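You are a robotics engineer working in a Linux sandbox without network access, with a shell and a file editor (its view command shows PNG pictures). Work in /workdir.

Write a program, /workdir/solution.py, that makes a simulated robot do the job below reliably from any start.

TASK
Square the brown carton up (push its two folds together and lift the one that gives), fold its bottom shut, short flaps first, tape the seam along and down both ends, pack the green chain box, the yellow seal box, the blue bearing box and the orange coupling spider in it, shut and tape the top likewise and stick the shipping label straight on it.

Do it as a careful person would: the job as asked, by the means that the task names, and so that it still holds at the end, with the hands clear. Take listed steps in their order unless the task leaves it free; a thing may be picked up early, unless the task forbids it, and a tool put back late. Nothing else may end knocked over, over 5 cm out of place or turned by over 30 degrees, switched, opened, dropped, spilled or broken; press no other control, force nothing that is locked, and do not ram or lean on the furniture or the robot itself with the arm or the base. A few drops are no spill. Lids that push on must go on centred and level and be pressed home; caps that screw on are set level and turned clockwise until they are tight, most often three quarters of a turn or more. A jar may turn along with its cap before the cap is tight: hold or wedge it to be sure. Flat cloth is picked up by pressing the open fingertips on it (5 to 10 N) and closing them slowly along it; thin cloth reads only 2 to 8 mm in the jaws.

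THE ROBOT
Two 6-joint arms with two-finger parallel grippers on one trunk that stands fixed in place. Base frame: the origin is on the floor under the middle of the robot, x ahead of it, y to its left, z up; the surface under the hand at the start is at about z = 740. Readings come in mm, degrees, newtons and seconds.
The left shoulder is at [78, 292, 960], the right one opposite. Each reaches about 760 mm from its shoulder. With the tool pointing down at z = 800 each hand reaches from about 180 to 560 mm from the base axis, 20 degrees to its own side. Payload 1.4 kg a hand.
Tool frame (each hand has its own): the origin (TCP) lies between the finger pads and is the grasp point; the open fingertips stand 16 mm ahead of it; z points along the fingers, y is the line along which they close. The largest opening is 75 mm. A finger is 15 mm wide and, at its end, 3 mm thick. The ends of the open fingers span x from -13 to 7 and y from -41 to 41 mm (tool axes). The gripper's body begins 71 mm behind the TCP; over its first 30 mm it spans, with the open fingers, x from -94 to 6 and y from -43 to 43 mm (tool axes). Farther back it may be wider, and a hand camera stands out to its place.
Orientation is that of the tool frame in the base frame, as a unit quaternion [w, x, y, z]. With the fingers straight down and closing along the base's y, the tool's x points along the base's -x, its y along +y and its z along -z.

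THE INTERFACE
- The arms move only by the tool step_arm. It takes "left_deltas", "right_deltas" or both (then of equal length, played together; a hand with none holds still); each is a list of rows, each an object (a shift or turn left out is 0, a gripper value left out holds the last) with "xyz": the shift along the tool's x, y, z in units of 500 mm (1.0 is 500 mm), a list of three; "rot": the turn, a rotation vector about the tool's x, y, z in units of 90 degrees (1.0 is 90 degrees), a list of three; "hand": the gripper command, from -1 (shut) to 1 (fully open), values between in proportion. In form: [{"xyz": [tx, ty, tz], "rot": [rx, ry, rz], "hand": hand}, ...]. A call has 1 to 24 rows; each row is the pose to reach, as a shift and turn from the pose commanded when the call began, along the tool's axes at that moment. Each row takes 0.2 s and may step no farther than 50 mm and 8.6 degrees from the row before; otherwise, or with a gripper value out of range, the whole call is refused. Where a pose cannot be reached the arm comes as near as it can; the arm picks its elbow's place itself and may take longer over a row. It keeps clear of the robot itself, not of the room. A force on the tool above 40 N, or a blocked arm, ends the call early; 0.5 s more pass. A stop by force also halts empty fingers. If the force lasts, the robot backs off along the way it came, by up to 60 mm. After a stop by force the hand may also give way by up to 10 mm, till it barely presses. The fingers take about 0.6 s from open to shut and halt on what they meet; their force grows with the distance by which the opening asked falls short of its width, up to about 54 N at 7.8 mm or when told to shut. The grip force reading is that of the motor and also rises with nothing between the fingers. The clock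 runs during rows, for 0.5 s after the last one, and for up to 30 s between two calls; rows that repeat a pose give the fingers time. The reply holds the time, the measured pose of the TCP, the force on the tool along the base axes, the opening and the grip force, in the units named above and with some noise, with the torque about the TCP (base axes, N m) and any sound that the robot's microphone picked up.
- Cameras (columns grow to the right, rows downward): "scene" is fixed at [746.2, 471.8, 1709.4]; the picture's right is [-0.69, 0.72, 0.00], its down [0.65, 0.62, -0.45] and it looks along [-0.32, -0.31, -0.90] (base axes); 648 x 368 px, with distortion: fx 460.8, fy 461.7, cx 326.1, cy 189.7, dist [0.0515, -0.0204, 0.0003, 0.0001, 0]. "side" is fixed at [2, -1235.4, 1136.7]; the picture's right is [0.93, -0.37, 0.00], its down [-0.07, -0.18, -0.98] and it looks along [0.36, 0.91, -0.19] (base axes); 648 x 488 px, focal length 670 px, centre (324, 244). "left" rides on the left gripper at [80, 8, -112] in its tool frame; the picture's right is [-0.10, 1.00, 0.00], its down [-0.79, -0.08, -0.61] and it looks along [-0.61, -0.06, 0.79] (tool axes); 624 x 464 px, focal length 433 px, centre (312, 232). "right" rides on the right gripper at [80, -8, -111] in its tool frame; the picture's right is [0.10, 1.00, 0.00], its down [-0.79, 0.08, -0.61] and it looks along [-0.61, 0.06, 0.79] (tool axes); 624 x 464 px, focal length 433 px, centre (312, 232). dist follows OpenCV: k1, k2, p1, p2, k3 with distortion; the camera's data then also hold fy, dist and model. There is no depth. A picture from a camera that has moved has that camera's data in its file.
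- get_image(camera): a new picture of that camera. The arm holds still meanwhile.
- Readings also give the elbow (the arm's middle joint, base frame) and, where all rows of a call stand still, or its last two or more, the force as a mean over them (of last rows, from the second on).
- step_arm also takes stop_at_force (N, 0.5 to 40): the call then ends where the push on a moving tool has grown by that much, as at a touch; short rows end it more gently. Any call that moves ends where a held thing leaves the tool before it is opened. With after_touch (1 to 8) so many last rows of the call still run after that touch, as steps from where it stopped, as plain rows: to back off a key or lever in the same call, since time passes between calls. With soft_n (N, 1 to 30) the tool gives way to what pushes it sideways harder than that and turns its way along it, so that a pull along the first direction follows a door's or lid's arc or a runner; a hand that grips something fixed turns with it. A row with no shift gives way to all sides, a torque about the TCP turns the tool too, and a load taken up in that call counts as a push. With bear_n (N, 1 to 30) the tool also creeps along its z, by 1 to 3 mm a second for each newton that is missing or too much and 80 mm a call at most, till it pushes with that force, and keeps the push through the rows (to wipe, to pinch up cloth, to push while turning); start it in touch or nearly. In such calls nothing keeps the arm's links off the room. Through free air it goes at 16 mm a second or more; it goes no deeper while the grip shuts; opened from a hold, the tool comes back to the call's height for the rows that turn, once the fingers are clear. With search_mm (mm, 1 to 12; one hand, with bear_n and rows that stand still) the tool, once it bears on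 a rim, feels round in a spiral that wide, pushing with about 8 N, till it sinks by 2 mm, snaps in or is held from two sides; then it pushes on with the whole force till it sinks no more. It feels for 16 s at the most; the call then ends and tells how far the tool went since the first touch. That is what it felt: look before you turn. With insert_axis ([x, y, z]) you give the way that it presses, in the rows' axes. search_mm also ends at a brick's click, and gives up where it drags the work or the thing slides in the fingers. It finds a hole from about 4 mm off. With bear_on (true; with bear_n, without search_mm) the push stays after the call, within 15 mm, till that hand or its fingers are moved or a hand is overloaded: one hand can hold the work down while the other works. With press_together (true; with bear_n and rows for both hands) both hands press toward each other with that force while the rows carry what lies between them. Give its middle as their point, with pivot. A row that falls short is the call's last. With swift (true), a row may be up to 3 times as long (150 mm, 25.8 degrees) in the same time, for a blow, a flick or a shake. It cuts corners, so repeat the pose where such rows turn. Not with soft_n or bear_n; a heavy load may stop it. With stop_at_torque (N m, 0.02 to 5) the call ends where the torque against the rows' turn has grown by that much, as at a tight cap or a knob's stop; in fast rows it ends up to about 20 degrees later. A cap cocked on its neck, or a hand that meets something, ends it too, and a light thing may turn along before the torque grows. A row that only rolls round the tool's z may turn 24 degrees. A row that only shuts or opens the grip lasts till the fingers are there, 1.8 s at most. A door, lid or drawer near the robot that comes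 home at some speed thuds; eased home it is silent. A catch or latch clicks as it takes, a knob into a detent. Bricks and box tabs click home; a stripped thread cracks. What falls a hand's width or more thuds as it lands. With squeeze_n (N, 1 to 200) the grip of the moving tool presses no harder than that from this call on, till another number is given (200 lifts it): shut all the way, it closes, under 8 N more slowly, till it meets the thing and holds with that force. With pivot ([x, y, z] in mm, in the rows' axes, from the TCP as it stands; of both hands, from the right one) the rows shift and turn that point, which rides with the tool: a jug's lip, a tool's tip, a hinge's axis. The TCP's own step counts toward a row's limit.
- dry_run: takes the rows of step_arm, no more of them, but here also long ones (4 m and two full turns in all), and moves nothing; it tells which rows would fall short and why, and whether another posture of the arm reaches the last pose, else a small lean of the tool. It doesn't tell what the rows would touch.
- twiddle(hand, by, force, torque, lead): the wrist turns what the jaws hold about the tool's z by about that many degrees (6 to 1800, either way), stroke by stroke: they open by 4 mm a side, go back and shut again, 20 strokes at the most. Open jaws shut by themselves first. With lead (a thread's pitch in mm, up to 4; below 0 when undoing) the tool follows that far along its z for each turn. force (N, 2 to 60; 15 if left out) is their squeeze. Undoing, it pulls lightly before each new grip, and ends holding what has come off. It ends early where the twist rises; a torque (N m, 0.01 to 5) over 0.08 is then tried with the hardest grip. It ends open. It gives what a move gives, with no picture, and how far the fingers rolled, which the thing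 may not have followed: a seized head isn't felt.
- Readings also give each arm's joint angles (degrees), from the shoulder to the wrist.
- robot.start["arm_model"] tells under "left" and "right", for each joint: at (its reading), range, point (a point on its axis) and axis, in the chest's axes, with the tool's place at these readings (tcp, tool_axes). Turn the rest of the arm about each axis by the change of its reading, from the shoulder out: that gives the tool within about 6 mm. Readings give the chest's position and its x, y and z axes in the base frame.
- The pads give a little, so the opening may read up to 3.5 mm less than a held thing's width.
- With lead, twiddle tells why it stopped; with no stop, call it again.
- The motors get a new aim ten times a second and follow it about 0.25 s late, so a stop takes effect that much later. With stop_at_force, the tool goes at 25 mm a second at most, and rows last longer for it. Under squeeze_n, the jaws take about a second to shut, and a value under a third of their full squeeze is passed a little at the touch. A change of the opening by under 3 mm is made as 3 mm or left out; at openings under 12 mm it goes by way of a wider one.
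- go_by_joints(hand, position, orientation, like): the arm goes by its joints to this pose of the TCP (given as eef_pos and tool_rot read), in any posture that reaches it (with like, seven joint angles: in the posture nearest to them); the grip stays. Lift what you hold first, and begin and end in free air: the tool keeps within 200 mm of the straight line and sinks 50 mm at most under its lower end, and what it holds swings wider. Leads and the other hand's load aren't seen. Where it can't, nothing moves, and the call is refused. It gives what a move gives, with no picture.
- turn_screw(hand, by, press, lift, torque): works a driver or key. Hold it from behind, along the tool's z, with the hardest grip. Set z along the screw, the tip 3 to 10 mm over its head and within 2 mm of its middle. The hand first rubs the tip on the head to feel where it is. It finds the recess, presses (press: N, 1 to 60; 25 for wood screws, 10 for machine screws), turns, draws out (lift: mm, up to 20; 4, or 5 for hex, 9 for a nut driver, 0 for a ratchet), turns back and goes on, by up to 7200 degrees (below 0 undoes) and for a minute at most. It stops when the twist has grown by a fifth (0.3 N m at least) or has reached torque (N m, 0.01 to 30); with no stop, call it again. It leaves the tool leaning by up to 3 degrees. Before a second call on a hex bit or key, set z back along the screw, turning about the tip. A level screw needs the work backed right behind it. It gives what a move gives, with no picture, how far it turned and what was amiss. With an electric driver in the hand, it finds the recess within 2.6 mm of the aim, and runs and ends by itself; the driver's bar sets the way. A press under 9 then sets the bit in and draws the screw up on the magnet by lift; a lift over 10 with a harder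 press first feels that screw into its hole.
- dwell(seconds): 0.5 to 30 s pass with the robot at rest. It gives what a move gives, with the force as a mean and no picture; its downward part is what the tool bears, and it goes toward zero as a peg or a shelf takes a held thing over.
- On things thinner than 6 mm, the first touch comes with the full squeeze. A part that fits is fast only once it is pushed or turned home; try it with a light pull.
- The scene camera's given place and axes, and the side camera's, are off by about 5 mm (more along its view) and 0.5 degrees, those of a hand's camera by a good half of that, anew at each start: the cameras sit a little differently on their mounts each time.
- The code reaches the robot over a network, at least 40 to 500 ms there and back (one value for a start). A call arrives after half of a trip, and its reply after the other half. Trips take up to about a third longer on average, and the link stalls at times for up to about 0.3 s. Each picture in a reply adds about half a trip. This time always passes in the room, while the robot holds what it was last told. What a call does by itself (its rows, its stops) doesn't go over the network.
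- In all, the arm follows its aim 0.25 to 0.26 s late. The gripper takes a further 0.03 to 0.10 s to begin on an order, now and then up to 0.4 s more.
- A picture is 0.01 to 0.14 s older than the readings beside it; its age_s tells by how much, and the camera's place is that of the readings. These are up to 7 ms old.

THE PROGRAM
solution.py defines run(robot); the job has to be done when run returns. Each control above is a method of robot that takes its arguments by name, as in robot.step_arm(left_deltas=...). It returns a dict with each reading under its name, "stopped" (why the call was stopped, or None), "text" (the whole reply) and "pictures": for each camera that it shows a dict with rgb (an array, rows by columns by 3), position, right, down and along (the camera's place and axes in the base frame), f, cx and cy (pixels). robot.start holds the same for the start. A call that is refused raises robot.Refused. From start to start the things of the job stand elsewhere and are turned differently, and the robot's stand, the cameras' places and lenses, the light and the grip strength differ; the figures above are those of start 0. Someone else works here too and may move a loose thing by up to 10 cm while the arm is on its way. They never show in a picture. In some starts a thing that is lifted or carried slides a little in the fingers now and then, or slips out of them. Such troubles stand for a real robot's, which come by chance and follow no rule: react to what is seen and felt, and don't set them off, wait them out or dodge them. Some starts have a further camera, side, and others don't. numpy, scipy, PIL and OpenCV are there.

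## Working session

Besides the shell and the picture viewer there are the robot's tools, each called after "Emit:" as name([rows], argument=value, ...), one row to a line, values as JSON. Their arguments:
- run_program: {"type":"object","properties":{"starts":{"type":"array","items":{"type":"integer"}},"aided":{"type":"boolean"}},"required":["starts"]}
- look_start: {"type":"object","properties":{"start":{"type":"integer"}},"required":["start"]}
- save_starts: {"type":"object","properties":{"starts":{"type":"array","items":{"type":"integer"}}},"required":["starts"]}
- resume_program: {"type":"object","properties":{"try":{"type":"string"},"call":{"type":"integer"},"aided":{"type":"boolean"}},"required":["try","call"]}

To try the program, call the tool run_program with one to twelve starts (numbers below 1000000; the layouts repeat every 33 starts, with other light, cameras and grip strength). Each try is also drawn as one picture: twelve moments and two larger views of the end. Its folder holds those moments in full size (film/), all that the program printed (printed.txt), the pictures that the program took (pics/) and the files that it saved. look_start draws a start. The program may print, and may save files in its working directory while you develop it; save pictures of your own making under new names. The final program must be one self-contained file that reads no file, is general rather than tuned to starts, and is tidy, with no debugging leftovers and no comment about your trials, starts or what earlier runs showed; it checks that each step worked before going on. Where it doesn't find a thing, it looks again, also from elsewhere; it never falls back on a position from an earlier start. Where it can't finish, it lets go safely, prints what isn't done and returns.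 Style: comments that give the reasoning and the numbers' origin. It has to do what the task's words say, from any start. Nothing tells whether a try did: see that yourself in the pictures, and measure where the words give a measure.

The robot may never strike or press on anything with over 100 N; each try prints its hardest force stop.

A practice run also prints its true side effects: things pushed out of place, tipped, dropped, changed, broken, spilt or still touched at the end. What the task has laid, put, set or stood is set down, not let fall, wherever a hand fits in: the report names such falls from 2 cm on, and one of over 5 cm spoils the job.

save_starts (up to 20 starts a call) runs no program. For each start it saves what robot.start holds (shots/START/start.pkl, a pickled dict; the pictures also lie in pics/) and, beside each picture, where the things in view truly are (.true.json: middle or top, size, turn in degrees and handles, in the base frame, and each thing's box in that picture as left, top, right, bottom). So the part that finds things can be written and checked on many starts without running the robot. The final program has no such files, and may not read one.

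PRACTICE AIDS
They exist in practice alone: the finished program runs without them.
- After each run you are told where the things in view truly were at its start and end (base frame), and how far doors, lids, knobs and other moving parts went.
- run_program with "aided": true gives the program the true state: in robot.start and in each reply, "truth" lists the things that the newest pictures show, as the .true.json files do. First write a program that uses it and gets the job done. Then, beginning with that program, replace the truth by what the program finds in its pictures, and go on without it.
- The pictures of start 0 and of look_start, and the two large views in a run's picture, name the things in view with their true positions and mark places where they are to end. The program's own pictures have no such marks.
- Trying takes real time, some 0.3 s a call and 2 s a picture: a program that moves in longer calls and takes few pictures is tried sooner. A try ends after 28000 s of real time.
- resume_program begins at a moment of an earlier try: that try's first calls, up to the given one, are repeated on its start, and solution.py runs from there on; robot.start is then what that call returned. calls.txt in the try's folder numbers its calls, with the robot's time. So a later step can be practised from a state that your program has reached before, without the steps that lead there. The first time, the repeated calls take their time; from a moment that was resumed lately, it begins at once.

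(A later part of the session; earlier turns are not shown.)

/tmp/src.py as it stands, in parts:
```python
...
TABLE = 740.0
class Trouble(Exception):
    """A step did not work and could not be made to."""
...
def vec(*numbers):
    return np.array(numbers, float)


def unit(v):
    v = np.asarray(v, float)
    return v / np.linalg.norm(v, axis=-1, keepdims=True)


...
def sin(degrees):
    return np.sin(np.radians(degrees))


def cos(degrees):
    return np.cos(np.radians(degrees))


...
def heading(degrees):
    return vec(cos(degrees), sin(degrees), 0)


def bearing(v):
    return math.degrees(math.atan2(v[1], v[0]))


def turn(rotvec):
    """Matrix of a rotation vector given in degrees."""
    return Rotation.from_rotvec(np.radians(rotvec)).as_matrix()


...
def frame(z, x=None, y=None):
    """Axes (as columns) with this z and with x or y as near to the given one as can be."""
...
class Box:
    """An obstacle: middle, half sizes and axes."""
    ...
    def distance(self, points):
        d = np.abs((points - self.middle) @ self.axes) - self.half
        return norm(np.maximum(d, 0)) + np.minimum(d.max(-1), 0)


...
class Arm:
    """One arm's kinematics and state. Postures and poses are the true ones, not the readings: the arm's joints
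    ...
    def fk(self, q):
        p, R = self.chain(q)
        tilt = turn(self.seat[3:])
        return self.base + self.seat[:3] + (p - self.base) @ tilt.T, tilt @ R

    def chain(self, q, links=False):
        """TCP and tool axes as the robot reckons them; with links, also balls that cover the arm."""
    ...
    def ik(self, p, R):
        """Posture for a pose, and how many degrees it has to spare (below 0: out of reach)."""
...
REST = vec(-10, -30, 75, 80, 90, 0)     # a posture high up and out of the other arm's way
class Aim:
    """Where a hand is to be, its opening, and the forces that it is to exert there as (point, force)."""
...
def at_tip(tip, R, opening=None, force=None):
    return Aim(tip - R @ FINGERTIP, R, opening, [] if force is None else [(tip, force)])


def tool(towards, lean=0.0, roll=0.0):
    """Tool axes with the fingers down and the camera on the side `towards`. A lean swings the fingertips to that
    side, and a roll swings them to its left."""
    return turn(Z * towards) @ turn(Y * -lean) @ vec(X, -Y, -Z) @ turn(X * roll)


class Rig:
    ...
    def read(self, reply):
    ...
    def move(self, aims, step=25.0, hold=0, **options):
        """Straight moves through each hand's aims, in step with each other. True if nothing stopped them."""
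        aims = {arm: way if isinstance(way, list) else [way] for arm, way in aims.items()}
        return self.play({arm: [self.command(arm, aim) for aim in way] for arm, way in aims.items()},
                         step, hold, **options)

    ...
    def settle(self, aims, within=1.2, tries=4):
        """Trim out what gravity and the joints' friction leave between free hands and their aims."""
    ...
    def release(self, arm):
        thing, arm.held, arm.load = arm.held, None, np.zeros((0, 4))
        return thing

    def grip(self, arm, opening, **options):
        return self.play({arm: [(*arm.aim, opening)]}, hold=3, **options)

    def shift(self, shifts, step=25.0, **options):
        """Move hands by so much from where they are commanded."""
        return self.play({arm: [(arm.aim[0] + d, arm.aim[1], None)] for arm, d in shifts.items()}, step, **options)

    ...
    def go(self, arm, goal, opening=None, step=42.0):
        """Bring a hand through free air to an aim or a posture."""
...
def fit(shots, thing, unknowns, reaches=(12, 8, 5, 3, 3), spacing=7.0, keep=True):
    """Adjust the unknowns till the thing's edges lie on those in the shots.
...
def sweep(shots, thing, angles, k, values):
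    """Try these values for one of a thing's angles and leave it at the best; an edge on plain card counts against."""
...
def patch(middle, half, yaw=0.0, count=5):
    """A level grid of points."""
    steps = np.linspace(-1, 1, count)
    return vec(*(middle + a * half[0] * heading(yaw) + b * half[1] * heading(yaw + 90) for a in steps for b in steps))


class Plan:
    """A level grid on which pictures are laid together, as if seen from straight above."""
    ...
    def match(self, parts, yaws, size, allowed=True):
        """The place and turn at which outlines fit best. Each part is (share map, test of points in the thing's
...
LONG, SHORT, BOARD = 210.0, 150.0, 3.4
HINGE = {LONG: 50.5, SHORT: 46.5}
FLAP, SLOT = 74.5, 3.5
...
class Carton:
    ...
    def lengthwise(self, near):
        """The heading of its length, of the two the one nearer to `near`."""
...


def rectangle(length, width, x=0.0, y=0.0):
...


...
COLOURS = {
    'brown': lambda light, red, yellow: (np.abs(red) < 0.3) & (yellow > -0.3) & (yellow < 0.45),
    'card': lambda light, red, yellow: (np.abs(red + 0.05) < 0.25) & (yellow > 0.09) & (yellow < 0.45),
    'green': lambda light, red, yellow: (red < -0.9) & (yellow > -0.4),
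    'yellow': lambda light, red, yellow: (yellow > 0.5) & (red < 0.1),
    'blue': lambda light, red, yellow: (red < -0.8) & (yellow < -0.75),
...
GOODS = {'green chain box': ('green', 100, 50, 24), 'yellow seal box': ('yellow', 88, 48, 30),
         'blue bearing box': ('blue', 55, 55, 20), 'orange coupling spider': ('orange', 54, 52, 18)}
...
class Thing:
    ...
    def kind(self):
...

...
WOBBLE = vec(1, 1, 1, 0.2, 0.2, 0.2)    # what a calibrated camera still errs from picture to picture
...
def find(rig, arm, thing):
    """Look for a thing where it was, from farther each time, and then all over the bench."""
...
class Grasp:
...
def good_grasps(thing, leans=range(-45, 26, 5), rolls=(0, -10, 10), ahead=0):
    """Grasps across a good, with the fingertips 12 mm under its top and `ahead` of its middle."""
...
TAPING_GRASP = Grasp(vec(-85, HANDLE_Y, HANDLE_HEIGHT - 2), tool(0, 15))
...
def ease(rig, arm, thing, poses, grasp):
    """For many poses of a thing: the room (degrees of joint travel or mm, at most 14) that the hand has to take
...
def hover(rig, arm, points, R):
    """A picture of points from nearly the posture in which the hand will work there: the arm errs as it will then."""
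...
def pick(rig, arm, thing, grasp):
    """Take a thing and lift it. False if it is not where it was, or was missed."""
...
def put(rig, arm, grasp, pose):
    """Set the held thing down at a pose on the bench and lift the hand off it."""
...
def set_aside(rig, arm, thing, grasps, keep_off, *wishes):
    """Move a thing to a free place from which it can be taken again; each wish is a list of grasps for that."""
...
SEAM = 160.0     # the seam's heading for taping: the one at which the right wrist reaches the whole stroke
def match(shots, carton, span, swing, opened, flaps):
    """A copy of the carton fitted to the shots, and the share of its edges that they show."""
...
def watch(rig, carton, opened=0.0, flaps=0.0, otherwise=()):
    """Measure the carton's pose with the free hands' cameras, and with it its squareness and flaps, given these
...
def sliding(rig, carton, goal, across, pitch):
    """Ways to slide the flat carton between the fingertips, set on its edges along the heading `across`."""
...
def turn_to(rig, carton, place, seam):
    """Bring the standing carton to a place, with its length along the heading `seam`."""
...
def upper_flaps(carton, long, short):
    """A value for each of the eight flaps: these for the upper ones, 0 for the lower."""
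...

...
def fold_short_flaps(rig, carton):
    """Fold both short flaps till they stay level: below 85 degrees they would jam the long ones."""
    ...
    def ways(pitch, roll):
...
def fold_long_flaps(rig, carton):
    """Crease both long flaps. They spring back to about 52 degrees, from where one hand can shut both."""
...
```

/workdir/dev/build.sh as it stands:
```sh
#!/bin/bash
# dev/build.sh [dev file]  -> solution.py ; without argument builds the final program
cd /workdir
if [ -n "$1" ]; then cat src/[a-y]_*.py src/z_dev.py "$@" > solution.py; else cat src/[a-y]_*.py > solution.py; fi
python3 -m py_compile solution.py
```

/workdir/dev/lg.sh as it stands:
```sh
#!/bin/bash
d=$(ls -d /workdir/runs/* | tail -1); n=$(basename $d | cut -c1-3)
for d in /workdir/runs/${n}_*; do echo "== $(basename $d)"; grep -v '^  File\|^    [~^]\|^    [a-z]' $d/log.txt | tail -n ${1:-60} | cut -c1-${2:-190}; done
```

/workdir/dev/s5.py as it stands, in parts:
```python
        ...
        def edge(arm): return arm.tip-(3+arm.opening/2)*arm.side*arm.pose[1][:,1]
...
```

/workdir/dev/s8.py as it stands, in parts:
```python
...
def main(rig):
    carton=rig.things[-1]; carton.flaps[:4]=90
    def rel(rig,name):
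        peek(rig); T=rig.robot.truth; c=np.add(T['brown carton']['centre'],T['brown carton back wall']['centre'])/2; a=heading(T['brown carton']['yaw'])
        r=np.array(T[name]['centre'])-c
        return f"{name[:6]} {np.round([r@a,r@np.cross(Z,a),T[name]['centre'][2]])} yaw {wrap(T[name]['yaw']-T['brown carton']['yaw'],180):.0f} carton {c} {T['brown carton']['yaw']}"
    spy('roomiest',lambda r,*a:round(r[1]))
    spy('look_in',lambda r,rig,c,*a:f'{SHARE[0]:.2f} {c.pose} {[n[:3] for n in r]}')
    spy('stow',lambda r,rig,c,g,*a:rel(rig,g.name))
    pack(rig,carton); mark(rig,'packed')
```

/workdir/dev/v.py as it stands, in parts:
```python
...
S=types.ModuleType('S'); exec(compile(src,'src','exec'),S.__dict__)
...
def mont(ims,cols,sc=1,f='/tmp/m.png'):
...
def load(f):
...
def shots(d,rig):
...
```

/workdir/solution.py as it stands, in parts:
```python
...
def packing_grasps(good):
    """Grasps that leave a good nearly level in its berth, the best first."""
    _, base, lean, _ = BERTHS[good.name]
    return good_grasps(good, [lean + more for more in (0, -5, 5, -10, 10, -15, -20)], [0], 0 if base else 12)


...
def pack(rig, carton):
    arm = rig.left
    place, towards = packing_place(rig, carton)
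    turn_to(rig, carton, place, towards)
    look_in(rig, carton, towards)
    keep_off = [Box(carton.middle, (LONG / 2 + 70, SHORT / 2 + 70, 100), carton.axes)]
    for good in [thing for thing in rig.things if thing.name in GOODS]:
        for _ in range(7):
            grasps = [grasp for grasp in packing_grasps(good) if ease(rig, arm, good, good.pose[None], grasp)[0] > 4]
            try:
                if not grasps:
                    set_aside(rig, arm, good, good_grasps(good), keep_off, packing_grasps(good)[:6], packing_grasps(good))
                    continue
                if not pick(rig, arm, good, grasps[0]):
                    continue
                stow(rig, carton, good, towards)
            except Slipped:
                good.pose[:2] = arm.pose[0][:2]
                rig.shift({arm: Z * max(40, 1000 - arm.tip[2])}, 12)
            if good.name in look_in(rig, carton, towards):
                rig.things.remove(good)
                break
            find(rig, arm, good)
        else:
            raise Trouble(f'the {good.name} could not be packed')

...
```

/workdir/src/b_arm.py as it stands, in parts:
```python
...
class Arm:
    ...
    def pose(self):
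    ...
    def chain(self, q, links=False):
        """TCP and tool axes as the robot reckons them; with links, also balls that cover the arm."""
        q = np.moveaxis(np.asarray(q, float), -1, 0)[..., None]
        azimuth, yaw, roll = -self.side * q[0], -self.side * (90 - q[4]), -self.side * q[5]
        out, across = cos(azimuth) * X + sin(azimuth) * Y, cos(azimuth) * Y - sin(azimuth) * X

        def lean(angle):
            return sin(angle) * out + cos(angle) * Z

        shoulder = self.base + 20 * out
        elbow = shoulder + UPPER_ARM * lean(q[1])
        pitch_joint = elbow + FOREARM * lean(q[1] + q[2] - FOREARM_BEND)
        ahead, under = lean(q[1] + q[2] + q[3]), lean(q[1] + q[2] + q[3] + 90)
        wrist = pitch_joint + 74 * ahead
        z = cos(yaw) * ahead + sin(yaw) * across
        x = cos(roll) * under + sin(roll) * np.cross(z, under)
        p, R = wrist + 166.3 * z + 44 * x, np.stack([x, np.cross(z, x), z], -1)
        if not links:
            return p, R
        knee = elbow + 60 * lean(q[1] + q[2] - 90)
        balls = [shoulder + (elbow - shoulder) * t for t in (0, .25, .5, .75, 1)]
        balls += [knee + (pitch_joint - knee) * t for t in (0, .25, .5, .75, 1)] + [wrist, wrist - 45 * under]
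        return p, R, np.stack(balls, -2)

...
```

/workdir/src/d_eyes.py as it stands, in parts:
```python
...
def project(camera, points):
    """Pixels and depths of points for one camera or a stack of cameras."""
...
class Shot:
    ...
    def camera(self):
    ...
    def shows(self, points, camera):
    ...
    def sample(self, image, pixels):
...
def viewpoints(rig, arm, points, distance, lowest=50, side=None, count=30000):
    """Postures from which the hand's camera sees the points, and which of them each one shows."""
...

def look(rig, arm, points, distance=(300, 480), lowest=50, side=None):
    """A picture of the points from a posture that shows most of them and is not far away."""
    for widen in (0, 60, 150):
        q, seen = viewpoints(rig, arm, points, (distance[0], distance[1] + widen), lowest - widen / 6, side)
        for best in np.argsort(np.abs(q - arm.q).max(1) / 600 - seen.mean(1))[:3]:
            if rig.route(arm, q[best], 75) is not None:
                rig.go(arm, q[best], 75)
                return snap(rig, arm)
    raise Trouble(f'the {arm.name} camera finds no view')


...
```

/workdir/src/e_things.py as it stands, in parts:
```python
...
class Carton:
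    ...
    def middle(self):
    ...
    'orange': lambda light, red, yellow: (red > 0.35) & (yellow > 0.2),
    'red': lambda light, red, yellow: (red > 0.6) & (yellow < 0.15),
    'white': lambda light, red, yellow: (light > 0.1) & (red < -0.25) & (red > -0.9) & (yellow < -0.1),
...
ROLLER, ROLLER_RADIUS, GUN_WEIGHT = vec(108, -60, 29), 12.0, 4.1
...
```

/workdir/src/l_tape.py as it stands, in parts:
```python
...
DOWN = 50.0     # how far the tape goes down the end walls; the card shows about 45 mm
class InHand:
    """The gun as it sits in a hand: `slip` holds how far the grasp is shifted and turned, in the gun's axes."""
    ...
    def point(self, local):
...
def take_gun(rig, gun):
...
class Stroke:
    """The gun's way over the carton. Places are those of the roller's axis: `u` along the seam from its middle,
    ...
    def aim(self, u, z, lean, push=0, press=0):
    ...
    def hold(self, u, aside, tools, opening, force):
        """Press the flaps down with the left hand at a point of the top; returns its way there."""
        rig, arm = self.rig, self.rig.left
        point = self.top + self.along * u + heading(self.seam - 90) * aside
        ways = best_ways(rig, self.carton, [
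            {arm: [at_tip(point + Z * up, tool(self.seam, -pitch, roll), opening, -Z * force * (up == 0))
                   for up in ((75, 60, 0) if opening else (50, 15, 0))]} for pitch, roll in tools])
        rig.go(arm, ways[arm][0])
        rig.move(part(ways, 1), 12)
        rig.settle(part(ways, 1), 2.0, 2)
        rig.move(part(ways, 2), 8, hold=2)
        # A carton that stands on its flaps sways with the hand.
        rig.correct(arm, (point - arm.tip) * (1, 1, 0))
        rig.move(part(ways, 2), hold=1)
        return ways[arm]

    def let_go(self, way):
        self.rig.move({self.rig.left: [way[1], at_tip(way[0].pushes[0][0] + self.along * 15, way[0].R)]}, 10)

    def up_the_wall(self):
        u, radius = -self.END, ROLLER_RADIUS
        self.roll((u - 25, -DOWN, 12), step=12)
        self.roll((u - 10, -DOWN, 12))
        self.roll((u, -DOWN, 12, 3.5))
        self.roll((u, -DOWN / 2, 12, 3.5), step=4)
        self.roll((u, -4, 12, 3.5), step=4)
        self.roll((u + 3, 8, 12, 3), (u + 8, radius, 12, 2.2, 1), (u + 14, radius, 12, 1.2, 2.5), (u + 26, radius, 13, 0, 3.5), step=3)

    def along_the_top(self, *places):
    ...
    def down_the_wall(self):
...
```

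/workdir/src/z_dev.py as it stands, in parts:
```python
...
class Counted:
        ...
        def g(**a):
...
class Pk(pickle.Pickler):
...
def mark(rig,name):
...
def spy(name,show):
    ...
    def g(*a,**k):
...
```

View /tmp/m.png

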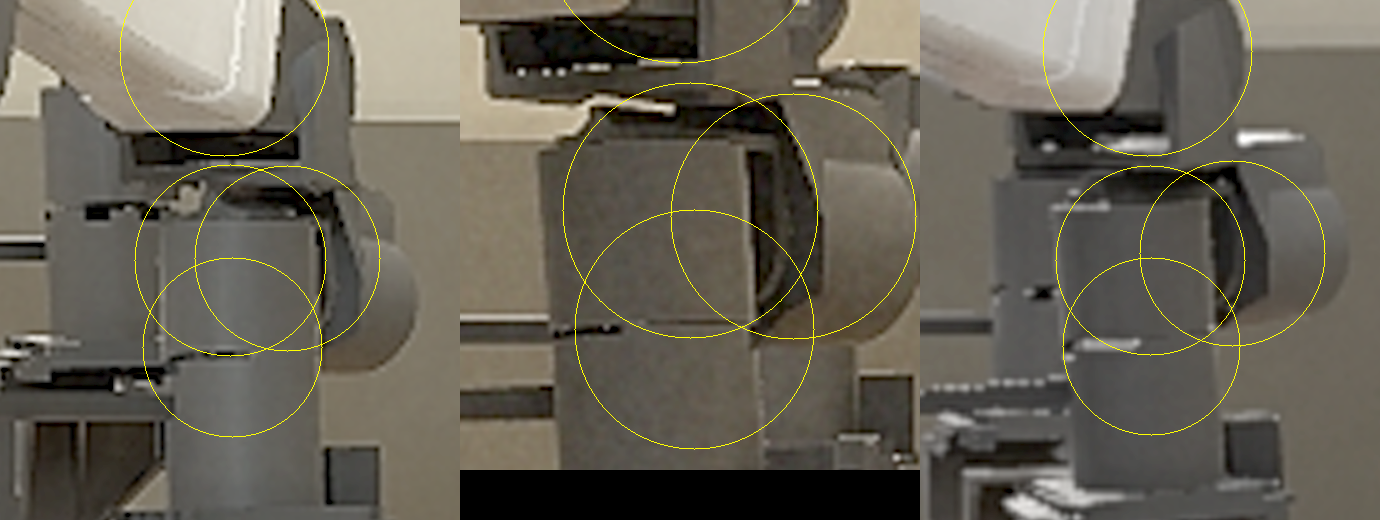

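```bash
cd /workdir/dev && cat > t12.py <<'E'
from v import *
V=S.vec; a=S.Arm('left')
def hand(q,w):
    p,R=a.fk(q); L={}
    L['slider']=[(x,s*(w/2+32.5),z) for x in(-80,-44,-8) for s in(1,-1) for z in(-45,-70)]
    L['body']=[(x,s*43,z) for x in(-94,6) for s in(1,-1) for z in(-42,-71,-101)]
    L['cyl']=[(-44+30*S.cos(t),30*S.sin(t),z) for t in range(0,360,30) for z in range(-196,-100,8)]
    L['cam']=[(x,8+s*22,z) for x,z in((105,-115),(105,-135),(80,-98),(70,-112)) for s in(1,-1)]
    L={k:p+np.array(v)@R.T for k,v in L.items()}
    b=a.chain(q,True)[2]; ax=S.unit(b[11]-b[10]); F=S.frame(ax,x=R[:,2])
    L['motor']=np.array([b[10]+ax*d+28.5*(F[:,0]*S.cos(t)+F[:,1]*S.sin(t)) for d in(45,65,86.5) for t in range(0,360,20)])
    return L
def gap(c,tw,q,w):
    o={}
    for k,P in hand(q,w).items():
        d=(P-c)@S.turn(S.Z*tw); lat=np.minimum(105-abs(d[:,0]),75-abs(d[:,1])); up=P[:,2]-919
        o[k]=int(np.where(up>0,np.hypot(up,np.maximum(lat,0)),lat).min())
    return o
if __name__=='__main__':
  for c in (V(430,20,0),V(470,20,0),V(430,120,0),V(470,120,0)):
   for dl in (-10,0,10):
    tw=S.bearing(c-a.base)+90+dl; out=S.heading(tw-90); row=[]
    for name,w,z,lean,u,roll,y in (('g',60,764,15,24,10,13),('p0',0,764,15,22,20,56),('p1',0,764,15,22,6,-18),('y',58,771,15,24,15,19),('b',65,792,5,8,15,19),('s',58,810,3,3,15,19)):
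        k=S.at_tip(c+S.heading(tw)*u+out*y+S.Z*z,S.tool(tw,lean,-roll)); q,sp=a.ik(k.p,k.R); g=gap(c,tw,q,w); m=min(g,key=g.get)
        sp2=a.ik(k.p+S.Z*(968-z),k.R)[1]
        row.append(f'{name}:{sp:.0f}/{sp2:.0f} {m}{g[m]}')
    print(c[:2],round(tw),*row,sep=' | ')
E
python3 t12.py
```

```text
[430.  20.] | 43 | g:23/16 motor3 | p0:21/21 body-1 | p1:25/14 body2 | y:22/22 body5 | b:23/21 cam6 | s:23/20 body7
[430.  20.] | 53 | g:34/10 motor3 | p0:31/24 motor-8 | p1:36/8 motor0 | y:33/20 body5 | b:33/18 cam6 | s:34/18 body7
[430.  20.] | 63 | g:44/3 motor-7 | p0:41/17 motor-7 | p1:42/1 motor-16 | y:43/13 motor0 | b:44/15 cam6 | s:44/15 body7
[470.  20.] | 46 | g:23/9 motor3 | p0:20/20 body-1 | p1:24/8 body2 | y:21/20 body5 | b:23/15 cam6 | s:23/14 body7
[470.  20.] | 56 | g:33/-2 motor3 | p0:30/9 motor-8 | p1:35/-0 motor1 | y:32/13 body5 | b:33/11 cam6 | s:33/10 body7
[470.  20.] | 66 | g:37/-11 motor-6 | p0:40/-5 motor-7 | p1:36/-16 motor-15 | y:43/2 motor1 | b:43/4 cam6 | s:42/4 body7
[430. 120.] | 54 | g:25/23 motor3 | p0:22/22 body-1 | p1:26/19 body2 | y:23/23 body5 | b:24/24 cam6 | s:24/24 body7
[430. 120.] | 64 | g:35/18 motor3 | p0:32/31 motor-9 | p1:37/15 motor0 | y:34/26 body5 | b:34/25 cam6 | s:35/25 body7
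[430. 120.] | 74 | g:46/13 motor-8 | p0:42/26 motor-7 | p1:48/10 motor-18 | y:44/21 motor0 | b:44/22 cam6 | s:45/22 body7
[470. 120.] | 56 | g:24/19 motor3 | p0:21/21 body-1 | p1:25/16 body2 | y:22/22 body5 | b:23/23 cam6 | s:24/23 body7
[470. 120.] | 66 | g:34/13 motor3 | p0:31/27 motor-8 | p1:36/10 motor0 | y:33/22 body5 | b:34/21 cam6 | s:34/21 body7
[470. 120.] | 76 | g:45/7 motor-7 | p0:41/20 motor-7 | p1:45/5 motor-16 | y:43/16 motor0 | b:44/18 cam6 | s:44/18 body7
```

```bash
cd /workdir/dev && cat > t13.py <<'E'
from t12 import *
import itertools
c=V(440,20,0)
for dl in (-14,-8):
    tw=S.bearing(c-a.base)+90+dl; out=S.heading(tw-90); print('dl',dl,tw)
    for name,w,z,ys in (('g',60,764,(10,13,16)),('p0',0,765,(50,55)),('p1',0,765,(-10,-15)),('y',58,771,(16,20)),('b',65,792,(19,)),('s',58,810,(19,))):
      for y in ys:
        R=[]
        for lean,u,roll in itertools.product(range(0,25,3),range(0,45,3),range(4,32,2)):
            k=S.at_tip(c+S.heading(tw)*u+out*y+S.Z*z,S.tool(tw,lean,-roll)); q,sp=a.ik(k.p,k.R); g=gap(c,tw,q,w)
            R.append((min(g.values())-u/20,lean,u,roll,g,int(sp)))
        print(name,y,max(R,key=lambda r:r[0])[1:])
E
python3 t13.py
```

```text
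dl -14 39.615648184164115
g 10 (9, 15, 10, {'slider': 8, 'body': 6, 'cyl': 19, 'cam': 7, 'motor': 7}, 19)
g 13 (15, 27, 12, {'slider': 8, 'body': 8, 'cyl': 12, 'cam': 9, 'motor': 9}, 18)
g 16 (15, 27, 14, {'slider': 9, 'body': 8, 'cyl': 12, 'cam': 9, 'motor': 12}, 17)
p0 50 (18, 33, 24, {'slider': 20, 'body': 9, 'cyl': 9, 'cam': 8, 'motor': 10}, 13)
p0 55 (15, 27, 26, {'slider': 17, 'body': 6, 'cyl': 11, 'cam': 6, 'motor': 13}, 14)
p1 -10 (18, 36, 6, {'slider': 23, 'body': 10, 'cyl': 11, 'cam': 9, 'motor': 13}, 18)
p1 -15 (12, 21, 4, {'slider': 21, 'body': 8, 'cyl': 16, 'cam': 9, 'motor': 13}, 19)
y 16 (18, 33, 14, {'slider': 10, 'body': 9, 'cyl': 10, 'cam': 11, 'motor': 13}, 16)
y 20 (18, 33, 14, {'slider': 10, 'body': 9, 'cyl': 10, 'cam': 11, 'motor': 9}, 16)
b 19 (6, 12, 14, {'slider': 7, 'body': 9, 'cyl': 28, 'cam': 7, 'motor': 40}, 18)
s 19 (0, 3, 14, {'slider': 11, 'body': 13, 'cyl': 34, 'cam': 14, 'motor': 61}, 18)
dl -8 45.615648184164115
g 10 (9, 15, 10, {'slider': 8, 'body': 6, 'cyl': 19, 'cam': 7, 'motor': 7}, 25)
g 13 (15, 27, 12, {'slider': 8, 'body': 8, 'cyl': 12, 'cam': 9, 'motor': 9}, 24)
g 16 (15, 27, 14, {'slider': 9, 'body': 8, 'cyl': 12, 'cam': 9, 'motor': 12}, 23)
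p0 50 (18, 33, 24, {'slider': 20, 'body': 9, 'cyl': 9, 'cam': 8, 'motor': 8}, 19)
p0 55 (15, 27, 26, {'slider': 17, 'body': 6, 'cyl': 11, 'cam': 6, 'motor': 11}, 20)
p1 -10 (15, 27, 4, {'slider': 26, 'body': 9, 'cyl': 13, 'cam': 11, 'motor': 9}, 26)
p1 -15 (12, 21, 4, {'slider': 21, 'body': 8, 'cyl': 16, 'cam': 9, 'motor': 14}, 26)
y 16 (18, 33, 14, {'slider': 10, 'body': 9, 'cyl': 10, 'cam': 11, 'motor': 12}, 23)
y 20 (18, 33, 16, {'slider': 12, 'body': 9, 'cyl': 10, 'cam': 10, 'motor': 14}, 22)
b 19 (6, 12, 14, {'slider': 7, 'body': 9, 'cyl': 28, 'cam': 7, 'motor': 39}, 24)
s 19 (0, 3, 14, {'slider': 11, 'body': 13, 'cyl': 34, 'cam': 14, 'motor': 61}, 25)
```

```bash
cd /workdir && sed -i 's/\[wrist, wrist - 45 \* under\]/[wrist, wrist - 58 * under]/' src/b_arm.py && cat > src/m_pack.py <<'E'


# ------------------------------------------------------------------- packing

# The hand, 190 mm long and 125 wide, fits into the carton only at its middle, and its wrist motor clears the flaps
# only while the fingers are rolled away from the robot. So the first good is pushed aside, and the others are
# stacked beside it, out of the short flaps' sweep. Each berth is the height of what the good lies on, the hand's
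# lean and roll, the fingertips' place along the carton, and how far from its middle the good is held.
BERTHS = dict(zip(GOODS, ((0, 12, 12, 21, 0), (0, 15, 14, 27, 12), (30, 6, 14, 11, 0), (50, 2, 14, 6, 0))))
FLOOR, RIM = TABLE + 2 * BOARD + 1, TABLE + BOARD + 2 * HINGE[LONG] + FLAP


def packing_heading(rig):
    """The carton's heading for packing: nearly square to the left arm, so that its wrist motor points across."""
    return bearing(rig.bench.spot - rig.left.base) + 81


def in_carton(rig, carton, ahead, outward, z, lean, roll, opening=None):
    towards = carton.lengthwise(packing_heading(rig))
    tip = vec(*carton.pose[:2], z) + heading(towards) * ahead + heading(towards - 90) * outward
    return at_tip(tip, tool(towards, lean, -roll), opening)


def packing_grasps(good):
    """Grasps that leave a good nearly level in its berth, the best first."""
    _, lean, _, _, ahead = BERTHS[good.name]
    return good_grasps(good, [lean + more for more in (0, -5, 5, -10, 10, -15, -20)], [0], ahead)


def look_in(rig, carton):
    """Measure the open carton from above. Returns for each good whose colour shows in it how far it lies outward."""
    towards = carton.lengthwise(packing_heading(rig))
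    shot = hover(rig, rig.left, patch(carton.middle + Z * 40, (LONG / 2, SHORT / 2), towards, 3), tool(towards, 10, -10))
    share, seen = match([shot], carton, 24, 9, 0, upper_flaps(carton, 1.5, 1.5))
    if share > 0.5:
        vars(carton).update(vars(seen))
    else:
        watch(rig, carton, flaps=upper_flaps(carton, 3, 3))
        rig.go(rig.right, REST)
    plan, found = Plan(carton.pose[:2] - 130, carton.pose[:2] + 130, 3.0), {}
    ahead, inward = np.moveaxis((plan.xy - carton.pose[:2]) @ turn(Z * towards)[:2, :2], -1, 0)
    for name, (colour, _, _, height) in GOODS.items():
        cells = plan.share([shot], FLOOR + BERTHS[name][0] + height, COLOURS[colour]) * rectangle(LONG, SHORT)(ahead, inward) > 0
        # 40 cells are a quarter of the smallest good.
        if cells.sum() > 40:
            found[name] = -inward[cells].mean()
    return found


def stow(rig, carton, good):
    """Lower the held good into its berth. Rolled with the hand, it comes down on its edge."""
    arm, (base, lean, roll, ahead, _) = rig.left, BERTHS[good.name]
    _, _, width, height = GOODS[good.name]
    rest = FLOOR + base + (height - 12) * cos(roll) + width / 2 * sin(roll)
    above, low, at = (in_carton(rig, carton, ahead, 70 * sin(roll), z, lean, roll) for z in (RIM + 50, rest + 15, rest - 2))
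    rig.go(arm, above)
    rig.settle({arm: above}, 2.0, 2)
    rig.move({arm: low}, 12)
    rig.settle({arm: low}, 2.0, 2)
    rig.move({arm: at}, 4, hold=1)
    rig.release(arm)
    rig.grip(arm, good.kind.width + 10, squeeze_n=200)
    rig.move({arm: [Aim(at.p - at.R[:, 2] * 16, at.R), in_carton(rig, carton, ahead, 70 * sin(roll), rest + 40, lean, roll), above]}, 12)


def push_aside(rig, carton, good):
    """Push the first good against the near wall with the shut fingertips."""
    arm, (_, lean, _, ahead, _) = rig.left, BERTHS[good.name]
    way = [in_carton(rig, carton, ahead, outward, z, lean, roll, 0) for outward, z, roll in (
        (30, RIM + 30, 20), (35, FLOOR + 60, 22), (57, FLOOR + 36, 26), (57, FLOOR + 14, 26), (18, FLOOR + 14, 15),
        (-21, FLOOR + 14, 4), (-8, FLOOR + 20, 6), (10, FLOOR + 60, 12), (15, RIM + 30, 14))]
    rig.go(arm, way[0])
    rig.move({arm: way[1:3]}, 12)
    rig.settle({arm: way[2]}, 2.0, 2)
    rig.move({arm: way[3:6]}, 7, hold=2)
    rig.move({arm: way[6:]}, 12)


def pack_good(rig, carton, good):
    arm, keep_off = rig.left, [Box(carton.middle, (190, 190, 100))]
    for _ in range(7):
        grasps = [grasp for grasp in packing_grasps(good) if ease(rig, arm, good, good.pose[None], grasp)[0] > 6]
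        try:
            if not grasps:
                set_aside(rig, arm, good, good_grasps(good), keep_off, packing_grasps(good)[:6], packing_grasps(good))
                continue
            if not pick(rig, arm, good, grasps[0]):
                continue
            stow(rig, carton, good)
        except Slipped:
            good.pose[:2] = arm.pose[0][:2]
            rig.shift({arm: Z * max(40, RIM + 40 - arm.tip[2])}, 12)
        found = look_in(rig, carton)
        if good.name in found:
            rig.things.remove(good)
            return found[good.name]
        find(rig, arm, good)
    raise Trouble(f'the {good.name} could not be packed')


def pack(rig, carton):
    turn_to(rig, carton, rig.bench.spot, packing_heading(rig))
    rig.go(rig.right, REST)
    look_in(rig, carton)
    first, *others = [thing for thing in rig.things if thing.name in GOODS]
    outward = pack_good(rig, carton, first)
    for _ in range(3):
        if outward > -35:
            push_aside(rig, carton, first)
            outward = look_in(rig, carton).get(first.name, -50)
    for good in others:
        pack_good(rig, carton, good)
E
sed -i "s/{\[n\[:3\] for n in r\]}/{ {n[:3]:round(v) for n,v in r.items()} }/; s/    pack(rig,carton)/    spy('push_aside',lambda r,rig,c,g:rel(rig,g.name))\n    pack(rig,carton)/" dev/s8.py; dev/build.sh dev/s8.py
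```

```text
(no output)
```

Emit:
resume_program(try="050_start17", call=432, aided=true)

```text
start 17: the program ran to its end; ended at 969 s after 124 calls; force stops 0; side effects: none; picture: runs/052_start17/film.png
truly, at the start (base frame, mm): brown carton middle [461.0, 97.0, 742.0], turned -66.0 degrees; green chain box middle [470.0, 394.0, 752.0], turned 174.0 degrees; brown carton inside top [421.0, 79.0, 818.0], turned -66.0 degrees; yellow seal box middle [598.0, 308.0, 755.0], turned -13.0 degrees; blue bearing box middle [627.0, 459.0, 750.0], turned -10.0 degrees; orange coupling spider middle [653.0, 94.0, 749.0], turned -169.0 degrees; shipping label middle [478.0, -413.0, 815.0], turned -58.0 degrees; brown carton back bottom flap middle [442.0, -76.0, 751.0], turned to 0.0 degrees (shut 90.0, open 0.0); brown carton front bottom flap middle [380.0, 61.0, 742.0], turned to 0.0 degrees (shut 90.0, open 0.0); brown carton left bottom flap middle [371.0, 90.0, 748.0], turned to 0.0 degrees (shut 90.0, open 0.0); brown carton right bottom flap middle [458.0, -102.0, 744.0], turned to -0.0 degrees (shut 90.0, open 0.0); brown carton back wall middle [523.0, -39.0, 751.0], turned to 178.0 degrees (shut 90.0, open 0.0); brown carton left wall middle [449.0, 125.0, 748.0], turned to 2.0 degrees (shut 90.0, open 0.0); red tape gun middle [506.0, -234.0, 769.0], turned -2.0 degrees; brown carton back top flap middle [604.0, -2.0, 751.0], turned to 0.0 degrees (shut 90.0, open 0.0); brown carton left top flap middle [526.0, 160.0, 748.0], turned to 0.0 degrees (shut 90.0, open 0.0)
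truly, at the end (base frame, mm): brown carton middle [505.0, -28.0, 792.0], turned -135.0 degrees; green chain box middle [429.0, 68.0, 759.0], turned -141.0 degrees; brown carton inside top [451.0, 27.0, 748.0], turned -135.0 degrees; yellow seal box middle [475.0, 22.0, 761.0], turned 42.0 degrees; blue bearing box middle [471.0, 21.0, 786.0], turned -46.0 degrees; orange coupling spider middle [463.0, 17.0, 805.0], turned -75.0 degrees; shipping label middle [478.0, -413.0, 815.0], turned -58.0 degrees; brown carton back top flap middle [394.0, 78.0, 881.0], turned to -0.4 degrees (shut 90.0, open 0.0); brown carton right top flap middle [375.0, -50.0, 877.0], turned to 1.0 degrees (shut 90.0, open 0.0); brown carton left top flap middle [525.0, 101.0, 877.0], turned to 0.0 degrees (shut 90.0, open 0.0); brown carton front top flap middle [505.0, -27.0, 881.0], turned to 1.1 degrees (shut 90.0, open 0.0); brown carton back wall middle [394.0, 78.0, 792.0], turned to 91.6 degrees (shut 90.0, open 0.0); brown carton right wall middle [374.0, -50.0, 792.0], turned to 88.4 degrees (shut 90.0, open 0.0); brown carton left wall middle [525.0, 101.0, 792.0], turned to 88.4 degrees (shut 90.0, open 0.0); brown carton back bottom flap middle [421.0, 51.0, 742.0], turned to 90.2 degrees (shut 90.0, open 0.0); brown carton right bottom flap middle [400.0, -23.0, 746.0], turned to 89.9 degrees (shut 90.0, open 0.0)
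truly, parts that move: brown carton back bottom flap turns from 90 (shut) to 0 (open) degrees: 0 at the start, 0 to 90.3 on the way, 90.2 at the end; brown carton front bottom flap turns from 90 (shut) to 0 (open) degrees: 0 at the start, 0 to 90.2 on the way, 90.2 at the end; brown carton left bottom flap turns from 90 (shut) to 0 (open) degrees: 0 at the start, 0 to 90 on the way, 89.9 at the end; brown carton right bottom flap turns from 90 (shut) to 0 (open) degrees: -0 at the start, -0 to 90 on the way, 89.9 at the end; brown carton back wall turns from 90 (shut) to 0 (open) degrees: 178 at the start, 91.6 to 178 on the way, 91.6 at the end; brown carton left wall turns from 90 (shut) to 0 (open) degrees: 2 at the start, 2 to 88.4 on the way, 88.4 at the end; brown carton back top flap turns from 90 (shut) to 0 (open) degrees: 0 at the start, -1 to 0 on the way, -0.4 at the end; brown carton left top flap turns from 90 (shut) to 0 (open) degrees: 0 at the start, 0 to 0 on the way, 0 at the end
```

```bash
cd /workdir && dev/lg.sh 50 200
```

```text
== 052_start17
   roomiest 432 13
   watch 445 0.85 [438.5  19.2  44.4] op[88.6] [90 90 90 90  2  2 -1  1] | bbf=90 fbf=90 lbf=90 lw=88 rbf=90
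   look_in 448 0.94 [435.8  17.3  44.2] {}
   sight 450 green  True 0.85 [461.7 416.7 -45.1] ([469, 421, 752], 136.0)
   pick 456 green  True g50
   stow 465 green  [-15.  16. 759.] yaw -3 carton [450.   24.5 792. ] -135.0
   look_in 468 0.79 [437.   18.7  44.3] {'gre': 14}
   push_aside 473 green  [-16. -44. 759.] yaw -7 carton [450.  25. 792.] -135.0
   look_in 476 0.92 [437.2  20.2  44.3] {'gre': -23}
   push_aside 481 green  [-16. -45. 759.] yaw -6 carton [449.5  25.  792. ] -135.0
   look_in 484 0.84 [436.8  19.9  44.3] {'gre': -36}
   sight 486 yellow True 1.00 [535.5 483.5  89.8] ([542, 488, 755], 91.0)
   pick 492 yellow True g47
   stow 499 yellow [-15.  19. 762.] yaw -4 carton [449.5  25.  792. ] -135.0
   look_in 502 0.81 [437.1  22.7  43.6] {'gre': -43, 'yel': 20}
   sight 504 blue b True 0.59 [618.3 452.7 -11.6] ([627, 459, 750], -10.0)
   pick 510 blue b True g55
   put 516 [565. 450.   0.]
   sight 518 blue b True 0.88 [572.8 447.4  -0.3] ([574, 453, 750], 1.0)
   pick 525 blue b True g55
   stow 531 blue b [-12.  18. 786.] yaw 89 carton [449.5  25.  792. ] -135.0
   look_in 534 0.88 [436.4  21.8  44.2] {'gre': -41, 'yel': 17, 'blu': 16}
   sight 537 orange True 0.71 [ 462.6  500.8 -119.7] ([471, 506, 749], 121.0)
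   pick 543 orange True g52
   stow 552 orange [ -4.  15. 805.] yaw 60 carton [449.5  25.  792. ] -135.0
   look_in 555 0.92 [437.1  20.9  44.6] {'gre': -26, 'yel': 16, 'blu': 5, 'ora': 7}
MARK packed 556 t=969 real=218
```

```bash
cd /workdir/dev
python3 - <<'E'
from v import *
rig=load('052_start17/packed'); sh=shots('052_start17',rig); print(list(sh))
ims=[]
for n in (468,476,484,555):
    s=sh[n]; im=s.rgb.copy(); m=S.COLOURS['green'](*np.moveaxis(s.hues,-1,0)); im[m&(np.indices(m.shape).sum(0)%3==0)]=(255,0,255); ims.append(im[:330,80:560])
mont(ims,2)
E
```

```text
[443, 445, 448, 450, 468, 476, 484, 486, 502, 504, 518, 534, 537, 555]
```

View /tmp/m.png

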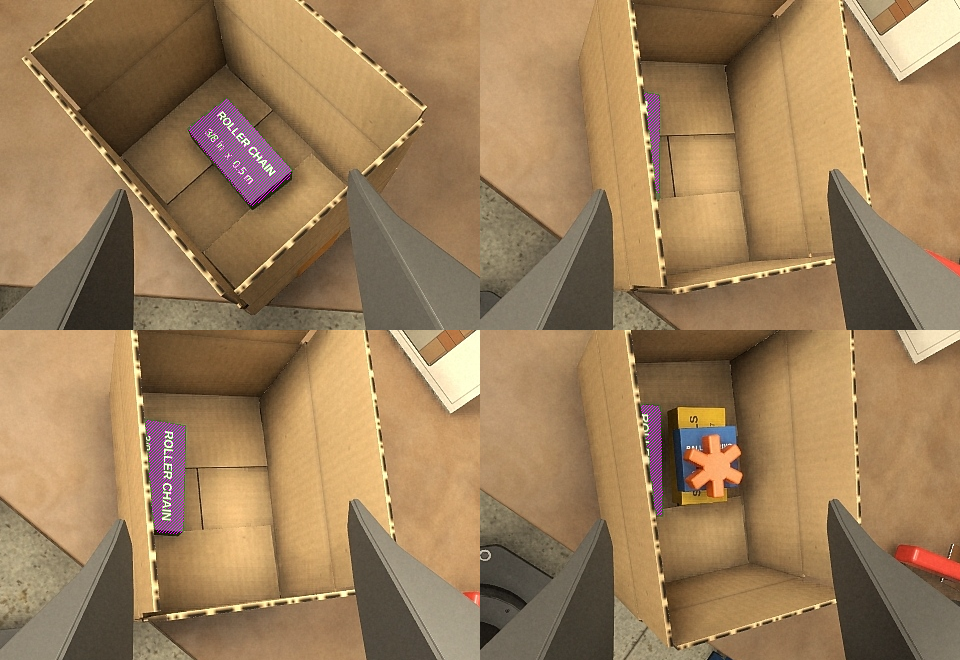

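```bash
cd /workdir && python3 - <<'E'
p='src/m_pack.py'; s=open(p).read()
s=s.replace('''Returns for each good whose colour shows in it how far it lies outward."""''','''Returns for each good whose colour shows in it how far outward it reaches."""''')
s=s.replace("shot = hover(rig, rig.left, patch(carton.middle + Z * 40, (LONG / 2, SHORT / 2), towards, 3), tool(towards, 10, -10))","shot = look(rig, rig.left, patch(carton.middle + Z * 80, (LONG / 2, SHORT / 2), towards, 3), (230, 320), 77)")
s=s.replace("found[name] = -inward[cells].mean()","found[name] = np.percentile(-inward[cells], 95)")
s=s.replace("outward > -35","outward > -12")
open(p,'w').write(s)

p='src/d_eyes.py'; s=open(p).read()
s=s.replace('''def look(rig, arm, points, distance=(300, 480), lowest=50, side=None):
    """A picture of the points from a posture that shows most of them and is not far away."""
    for widen in (0, 60, 150):
        q, seen = viewpoints(rig, arm, points, (distance[0], distance[1] + widen), lowest - widen / 6, side)
''','''def look(rig, arm, points, distance=(300, 480), lowest=50, side=None, facing=None):
    """A picture of the points from a posture that shows most of them and is not far away."""
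    for widen in (0, 60, 150):
        q, seen = viewpoints(rig, arm, points, (distance[0], distance[1] + widen), lowest - widen / 6, side)
        if facing is not None:
            seen = seen * np.minimum(unit(arm.camera(q)[0] - points.mean(0)) @ facing * 2, 1)[:, None]
''')
open(p,'w').write(s)

p='src/e_things.py'; s=open(p).read()
s=s.replace("""    'red': lambda""","""    'tape': lambda light, red, yellow: (yellow > 0.65) & (red > 0.1),
    'red': lambda""")
open(p,'w').write(s)

p='src/l_tape.py'; s=open(p).read()
old=s[s.index("    def let_go(self, way):"):s.index("    def up_the_wall")]
new='''    def let_go(self, hold):
        """Take the left hand off, away from the gun that leans over it."""
        tip = hold.pushes[0][0]
        self.rig.move({self.rig.left: [at_tip(tip + self.along * u + Z * up, hold.R) for u, up in ((0, 12), (30, 30), (55, 60))]}, 10)

'''
s=s.replace(old,new)
s=s.replace('"""Press the flaps down with the left hand at a point of the top; returns its way there."""','"""Press the flaps down with the left hand at a point of the top; returns its aim there."""')
s=s.replace("        return ways[arm]\n","        return ways[arm][2]\n")
s+='''
    def cut(self, u):
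        """Tip the gun toward the wall till its blade, 25 mm ahead of the roller, parts the tape."""
        for lean in range(44, 19, -4):
            self.rig.heard.clear()
            self.roll((u - ROLLER_RADIUS + max(ROLLER_RADIUS, 25 * cos(lean) - 11 * sin(lean)), -DOWN, lean, -2))
            if 'snap' in ' '.join(self.rig.heard):
                break
        self.roll((self.END + 30, -30, 30))
        self.roll((self.END + 40, 60, 25), step=15)

    def run(self):
        """One strip, from the far wall to the near one. The left hand holds both flaps shut till the tape does,
        and then keeps the carton from sliding."""
        rig, ready = self.rig, (-self.END - 25, 25, 12)
        rig.go(rig.right, self.aim(-self.END - 40, 50, 12))
        self.roll(ready)
        self.roll(ready)
        for sides in ((-10, -50), (-30, -70)):
            if self.held.measure(rig, self.carton, self.seam + vec(*sides)):
                break
            self.held.slip[:] = 0
        hold = self.hold(80, 0, [(35, 0), (45, 0), (25, 0)], 62, 14)
        self.up_the_wall()
        self.along_the_top((-75, 14), (-45, 15), (-15, 15))
        self.let_go(hold)
        hold = self.hold(-10, 58, [(pitch, roll) for pitch in (25, 35, 15) for roll in (24, 32)], 0, 12)
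        self.along_the_top((15, 22), (40, 32), (65, 41), (88, 48))
        self.cut(self.down_the_wall())
        self.let_go(hold)


def bare_stretches(rig, carton):
    """The parts of the seam and of the end walls under it on which no tape shows."""
    along, top = heading(carton.lengthwise(SEAM)), carton.middle + Z * (HINGE[LONG] + BOARD)
    stretches = {'seam': (rig.left, Z, top + np.linspace(-96, 96, 25)[:, None] * along)}
    for name, arm, out in (('near end', rig.left, along), ('far end', rig.right, -along)):
        stretches[name] = arm, out, top + out * (LONG / 2 + BOARD) - np.linspace(10, 38, 6)[:, None] * Z
    bare = []
    for name, (arm, out, points) in stretches.items():
        shot = look(rig, arm, np.vstack([points, top]), (240, 380), 60 if out is Z else 15, facing=out)
        fit([shot], carton, [(shot.wobble, 3 * WOBBLE)], (10, 6, 4))
        # The strip is 48 mm wide; the seam's own crack shows through its middle.
        across = points[:, None] + np.cross(Z, along) * vec(-13, -8, 8, 13)[:, None]
        hues = shot.sample(shot.hues, project(shot.camera, across.reshape(-1, 3))[0].reshape(len(points), -1, 2))
        if (COLOURS['tape'](*np.moveaxis(hues, -1, 0)).mean(1) < 0.5).any():
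            bare.append(name)
    return bare


def tape_seam(rig, carton):
    gun = rig.things[0]
    for _ in range(3):
        rig.go(rig.left, REST)
        held = take_gun(rig, gun)
        Stroke(rig, carton, held).run()
        put(rig, rig.right, TAPING_GRASP, gun.pose.copy())
        longs = upper_flaps(carton, 1, 0) > 0
        carton.flaps[longs] = 90
        watch(rig, carton, flaps=12 * longs)
        bare = bare_stretches(rig, carton)
        if not bare and carton.flaps[longs].min() > 84:
            carton.flaps[upper_flaps(carton, 1, 1) > 0] = 90
            return
    raise Trouble('the tape does not stick on the ' + ' and the '.join(bare or ['flaps']))


def shut(rig, carton):
    """Fold the upper flaps, the short ones first, and tape them."""
    turn_to(rig, carton, rig.bench.spot, 90)
    fold_short_flaps(rig, carton)
    turn_to(rig, carton, rig.bench.spot, SEAM)
    fold_long_flaps(rig, carton)
    tape_seam(rig, carton)
'''
open(p,'w').write(s)
E
cat >> src/z_dev.py <<'E'
def gunlog():
    f=Stroke.roll
    def roll(s,*a,**k):
        rig=s.rig; n=len(rig.heard); e=f(s,*a,**k); r=s.held.point(ROLLER)-s.carton.middle-Z*(HINGE[LONG]+BOARD)
        P('     roll',rig.robot.n,np.round(a[-1]).astype(int).tolist(),np.round([r@s.along,r@heading(s.seam-90),r[2]]).astype(int).tolist(),round(e),*rig.heard[n:])
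        return e
    Stroke.roll=roll
_measure=InHand.measure
def measure(s,rig,*a):
    r=_measure(s,rig,*a); P('   measure',rig.robot.n,r,'%.2f'%SHARE[0],s.slip); return r
InHand.measure=measure
spy('bare_stretches',lambda r,*a:r)
E
cat > dev/s8.py <<'E'
FROM='052_start17/packed'
def main(rig):
    carton=rig.things[-1]
    spy('roomiest',lambda r,*a:round(r[1])); gunlog()
    turn_to(rig, carton, rig.bench.spot, 90)
    fold_short_flaps(rig, carton); mark(rig,'short')
    turn_to(rig, carton, rig.bench.spot, SEAM)
    fold_long_flaps(rig, carton); mark(rig,'long')
    tape_seam(rig, carton); mark(rig,'taped')
E
dev/build.sh dev/s8.py
```

```text
(no output)
```

Emit:
resume_program(try="052_start17", call=556, aided=true)

```text
start 17: the program ran to its end; ended at 1278 s after 162 calls; force stops 0; side effects: none; picture: runs/053_start17/film.png
truly, at the start (base frame, mm): brown carton middle [461.0, 97.0, 742.0], turned -66.0 degrees; green chain box middle [470.0, 394.0, 752.0], turned 174.0 degrees; brown carton inside top [421.0, 79.0, 818.0], turned -66.0 degrees; yellow seal box middle [598.0, 308.0, 755.0], turned -13.0 degrees; blue bearing box middle [627.0, 459.0, 750.0], turned -10.0 degrees; orange coupling spider middle [653.0, 94.0, 749.0], turned -169.0 degrees; shipping label middle [478.0, -413.0, 815.0], turned -58.0 degrees; brown carton back bottom flap middle [442.0, -76.0, 751.0], turned to 0.0 degrees (shut 90.0, open 0.0); brown carton front bottom flap middle [380.0, 61.0, 742.0], turned to 0.0 degrees (shut 90.0, open 0.0); brown carton left bottom flap middle [371.0, 90.0, 748.0], turned to 0.0 degrees (shut 90.0, open 0.0); brown carton right bottom flap middle [458.0, -102.0, 744.0], turned to -0.0 degrees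 (shut 90.0, open 0.0); brown carton back wall middle [523.0, -39.0, 751.0], turned to 178.0 degrees (shut 90.0, open 0.0); brown carton left wall middle [449.0, 125.0, 748.0], turned to 2.0 degrees (shut 90.0, open 0.0); red tape gun middle [506.0, -234.0, 769.0], turned -2.0 degrees; brown carton back top flap middle [604.0, -2.0, 751.0], turned to 0.0 degrees (shut 90.0, open 0.0); brown carton left top flap middle [526.0, 160.0, 748.0], turned to 0.0 degrees (shut 90.0, open 0.0)
truly, at the end (base frame, mm): brown carton middle [482.0, 94.0, 792.0], turned -23.0 degrees; green chain box middle [421.0, -11.0, 759.0], turned -26.0 degrees; shipping label middle [478.0, -413.0, 815.0], turned -58.0 degrees; brown carton right top flap middle [518.0, -5.0, 836.0], turned to 94.6 degrees (shut 90.0, open 0.0); brown carton right wall middle [553.0, -19.0, 792.0], turned to 88.4 degrees (shut 90.0, open 0.0); brown carton back top flap middle [441.0, -14.0, 843.0], turned to 90.5 degrees (shut 90.0, open 0.0); brown carton back wall middle [427.0, -49.0, 792.0], turned to 91.6 degrees (shut 90.0, open 0.0); brown carton front top flap middle [467.0, 59.0, 844.0], turned to 88.9 degrees (shut 90.0, open 0.0); brown carton left top flap middle [391.0, 50.0, 838.0], turned to 92.1 degrees (shut 90.0, open 0.0); label feeder middle [500.0, -399.0, 777.0], turned -58.0 degrees; brown carton front bottom flap middle [467.0, 59.0, 742.0], turned to 90.0 degrees (shut 90.0, open 0.0); red tape gun middle [626.0, -410.0, 769.0], turned -71.0 degrees; brown carton left wall middle [356.0, 64.0, 792.0], turned to 88.4 degrees (shut 90.0, open 0.0); carton leaflet middle [882.0, 59.0, 873.0], turned -98.0 degrees
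truly, parts that move: brown carton back bottom flap turns from 90 (shut) to 0 (open) degrees: 0 at the start, 0 to 90.3 on the way, 90 at the end; brown carton front bottom flap turns from 90 (shut) to 0 (open) degrees: 0 at the start, 0 to 90.2 on the way, 90 at the end; brown carton left bottom flap turns from 90 (shut) to 0 (open) degrees: 0 at the start, 0 to 90 on the way, 89.7 at the end; brown carton right bottom flap turns from 90 (shut) to 0 (open) degrees: -0 at the start, -0 to 90 on the way, 89.7 at the end; brown carton back wall turns from 90 (shut) to 0 (open) degrees: 178 at the start, 91.6 to 178 on the way, 91.6 at the end; brown carton left wall turns from 90 (shut) to 0 (open) degrees: 2 at the start, 2 to 88.4 on the way, 88.4 at the end; brown carton back top flap turns from 90 (shut) to 0 (open) degrees: 0 at the start, -1 to 90.7 on the way, 90.5 at the end; brown carton left top flap turns from 90 (shut) to 0 (open) degrees: 0 at the start, 0 to 169.9 on the way, 92.1 at the end
```

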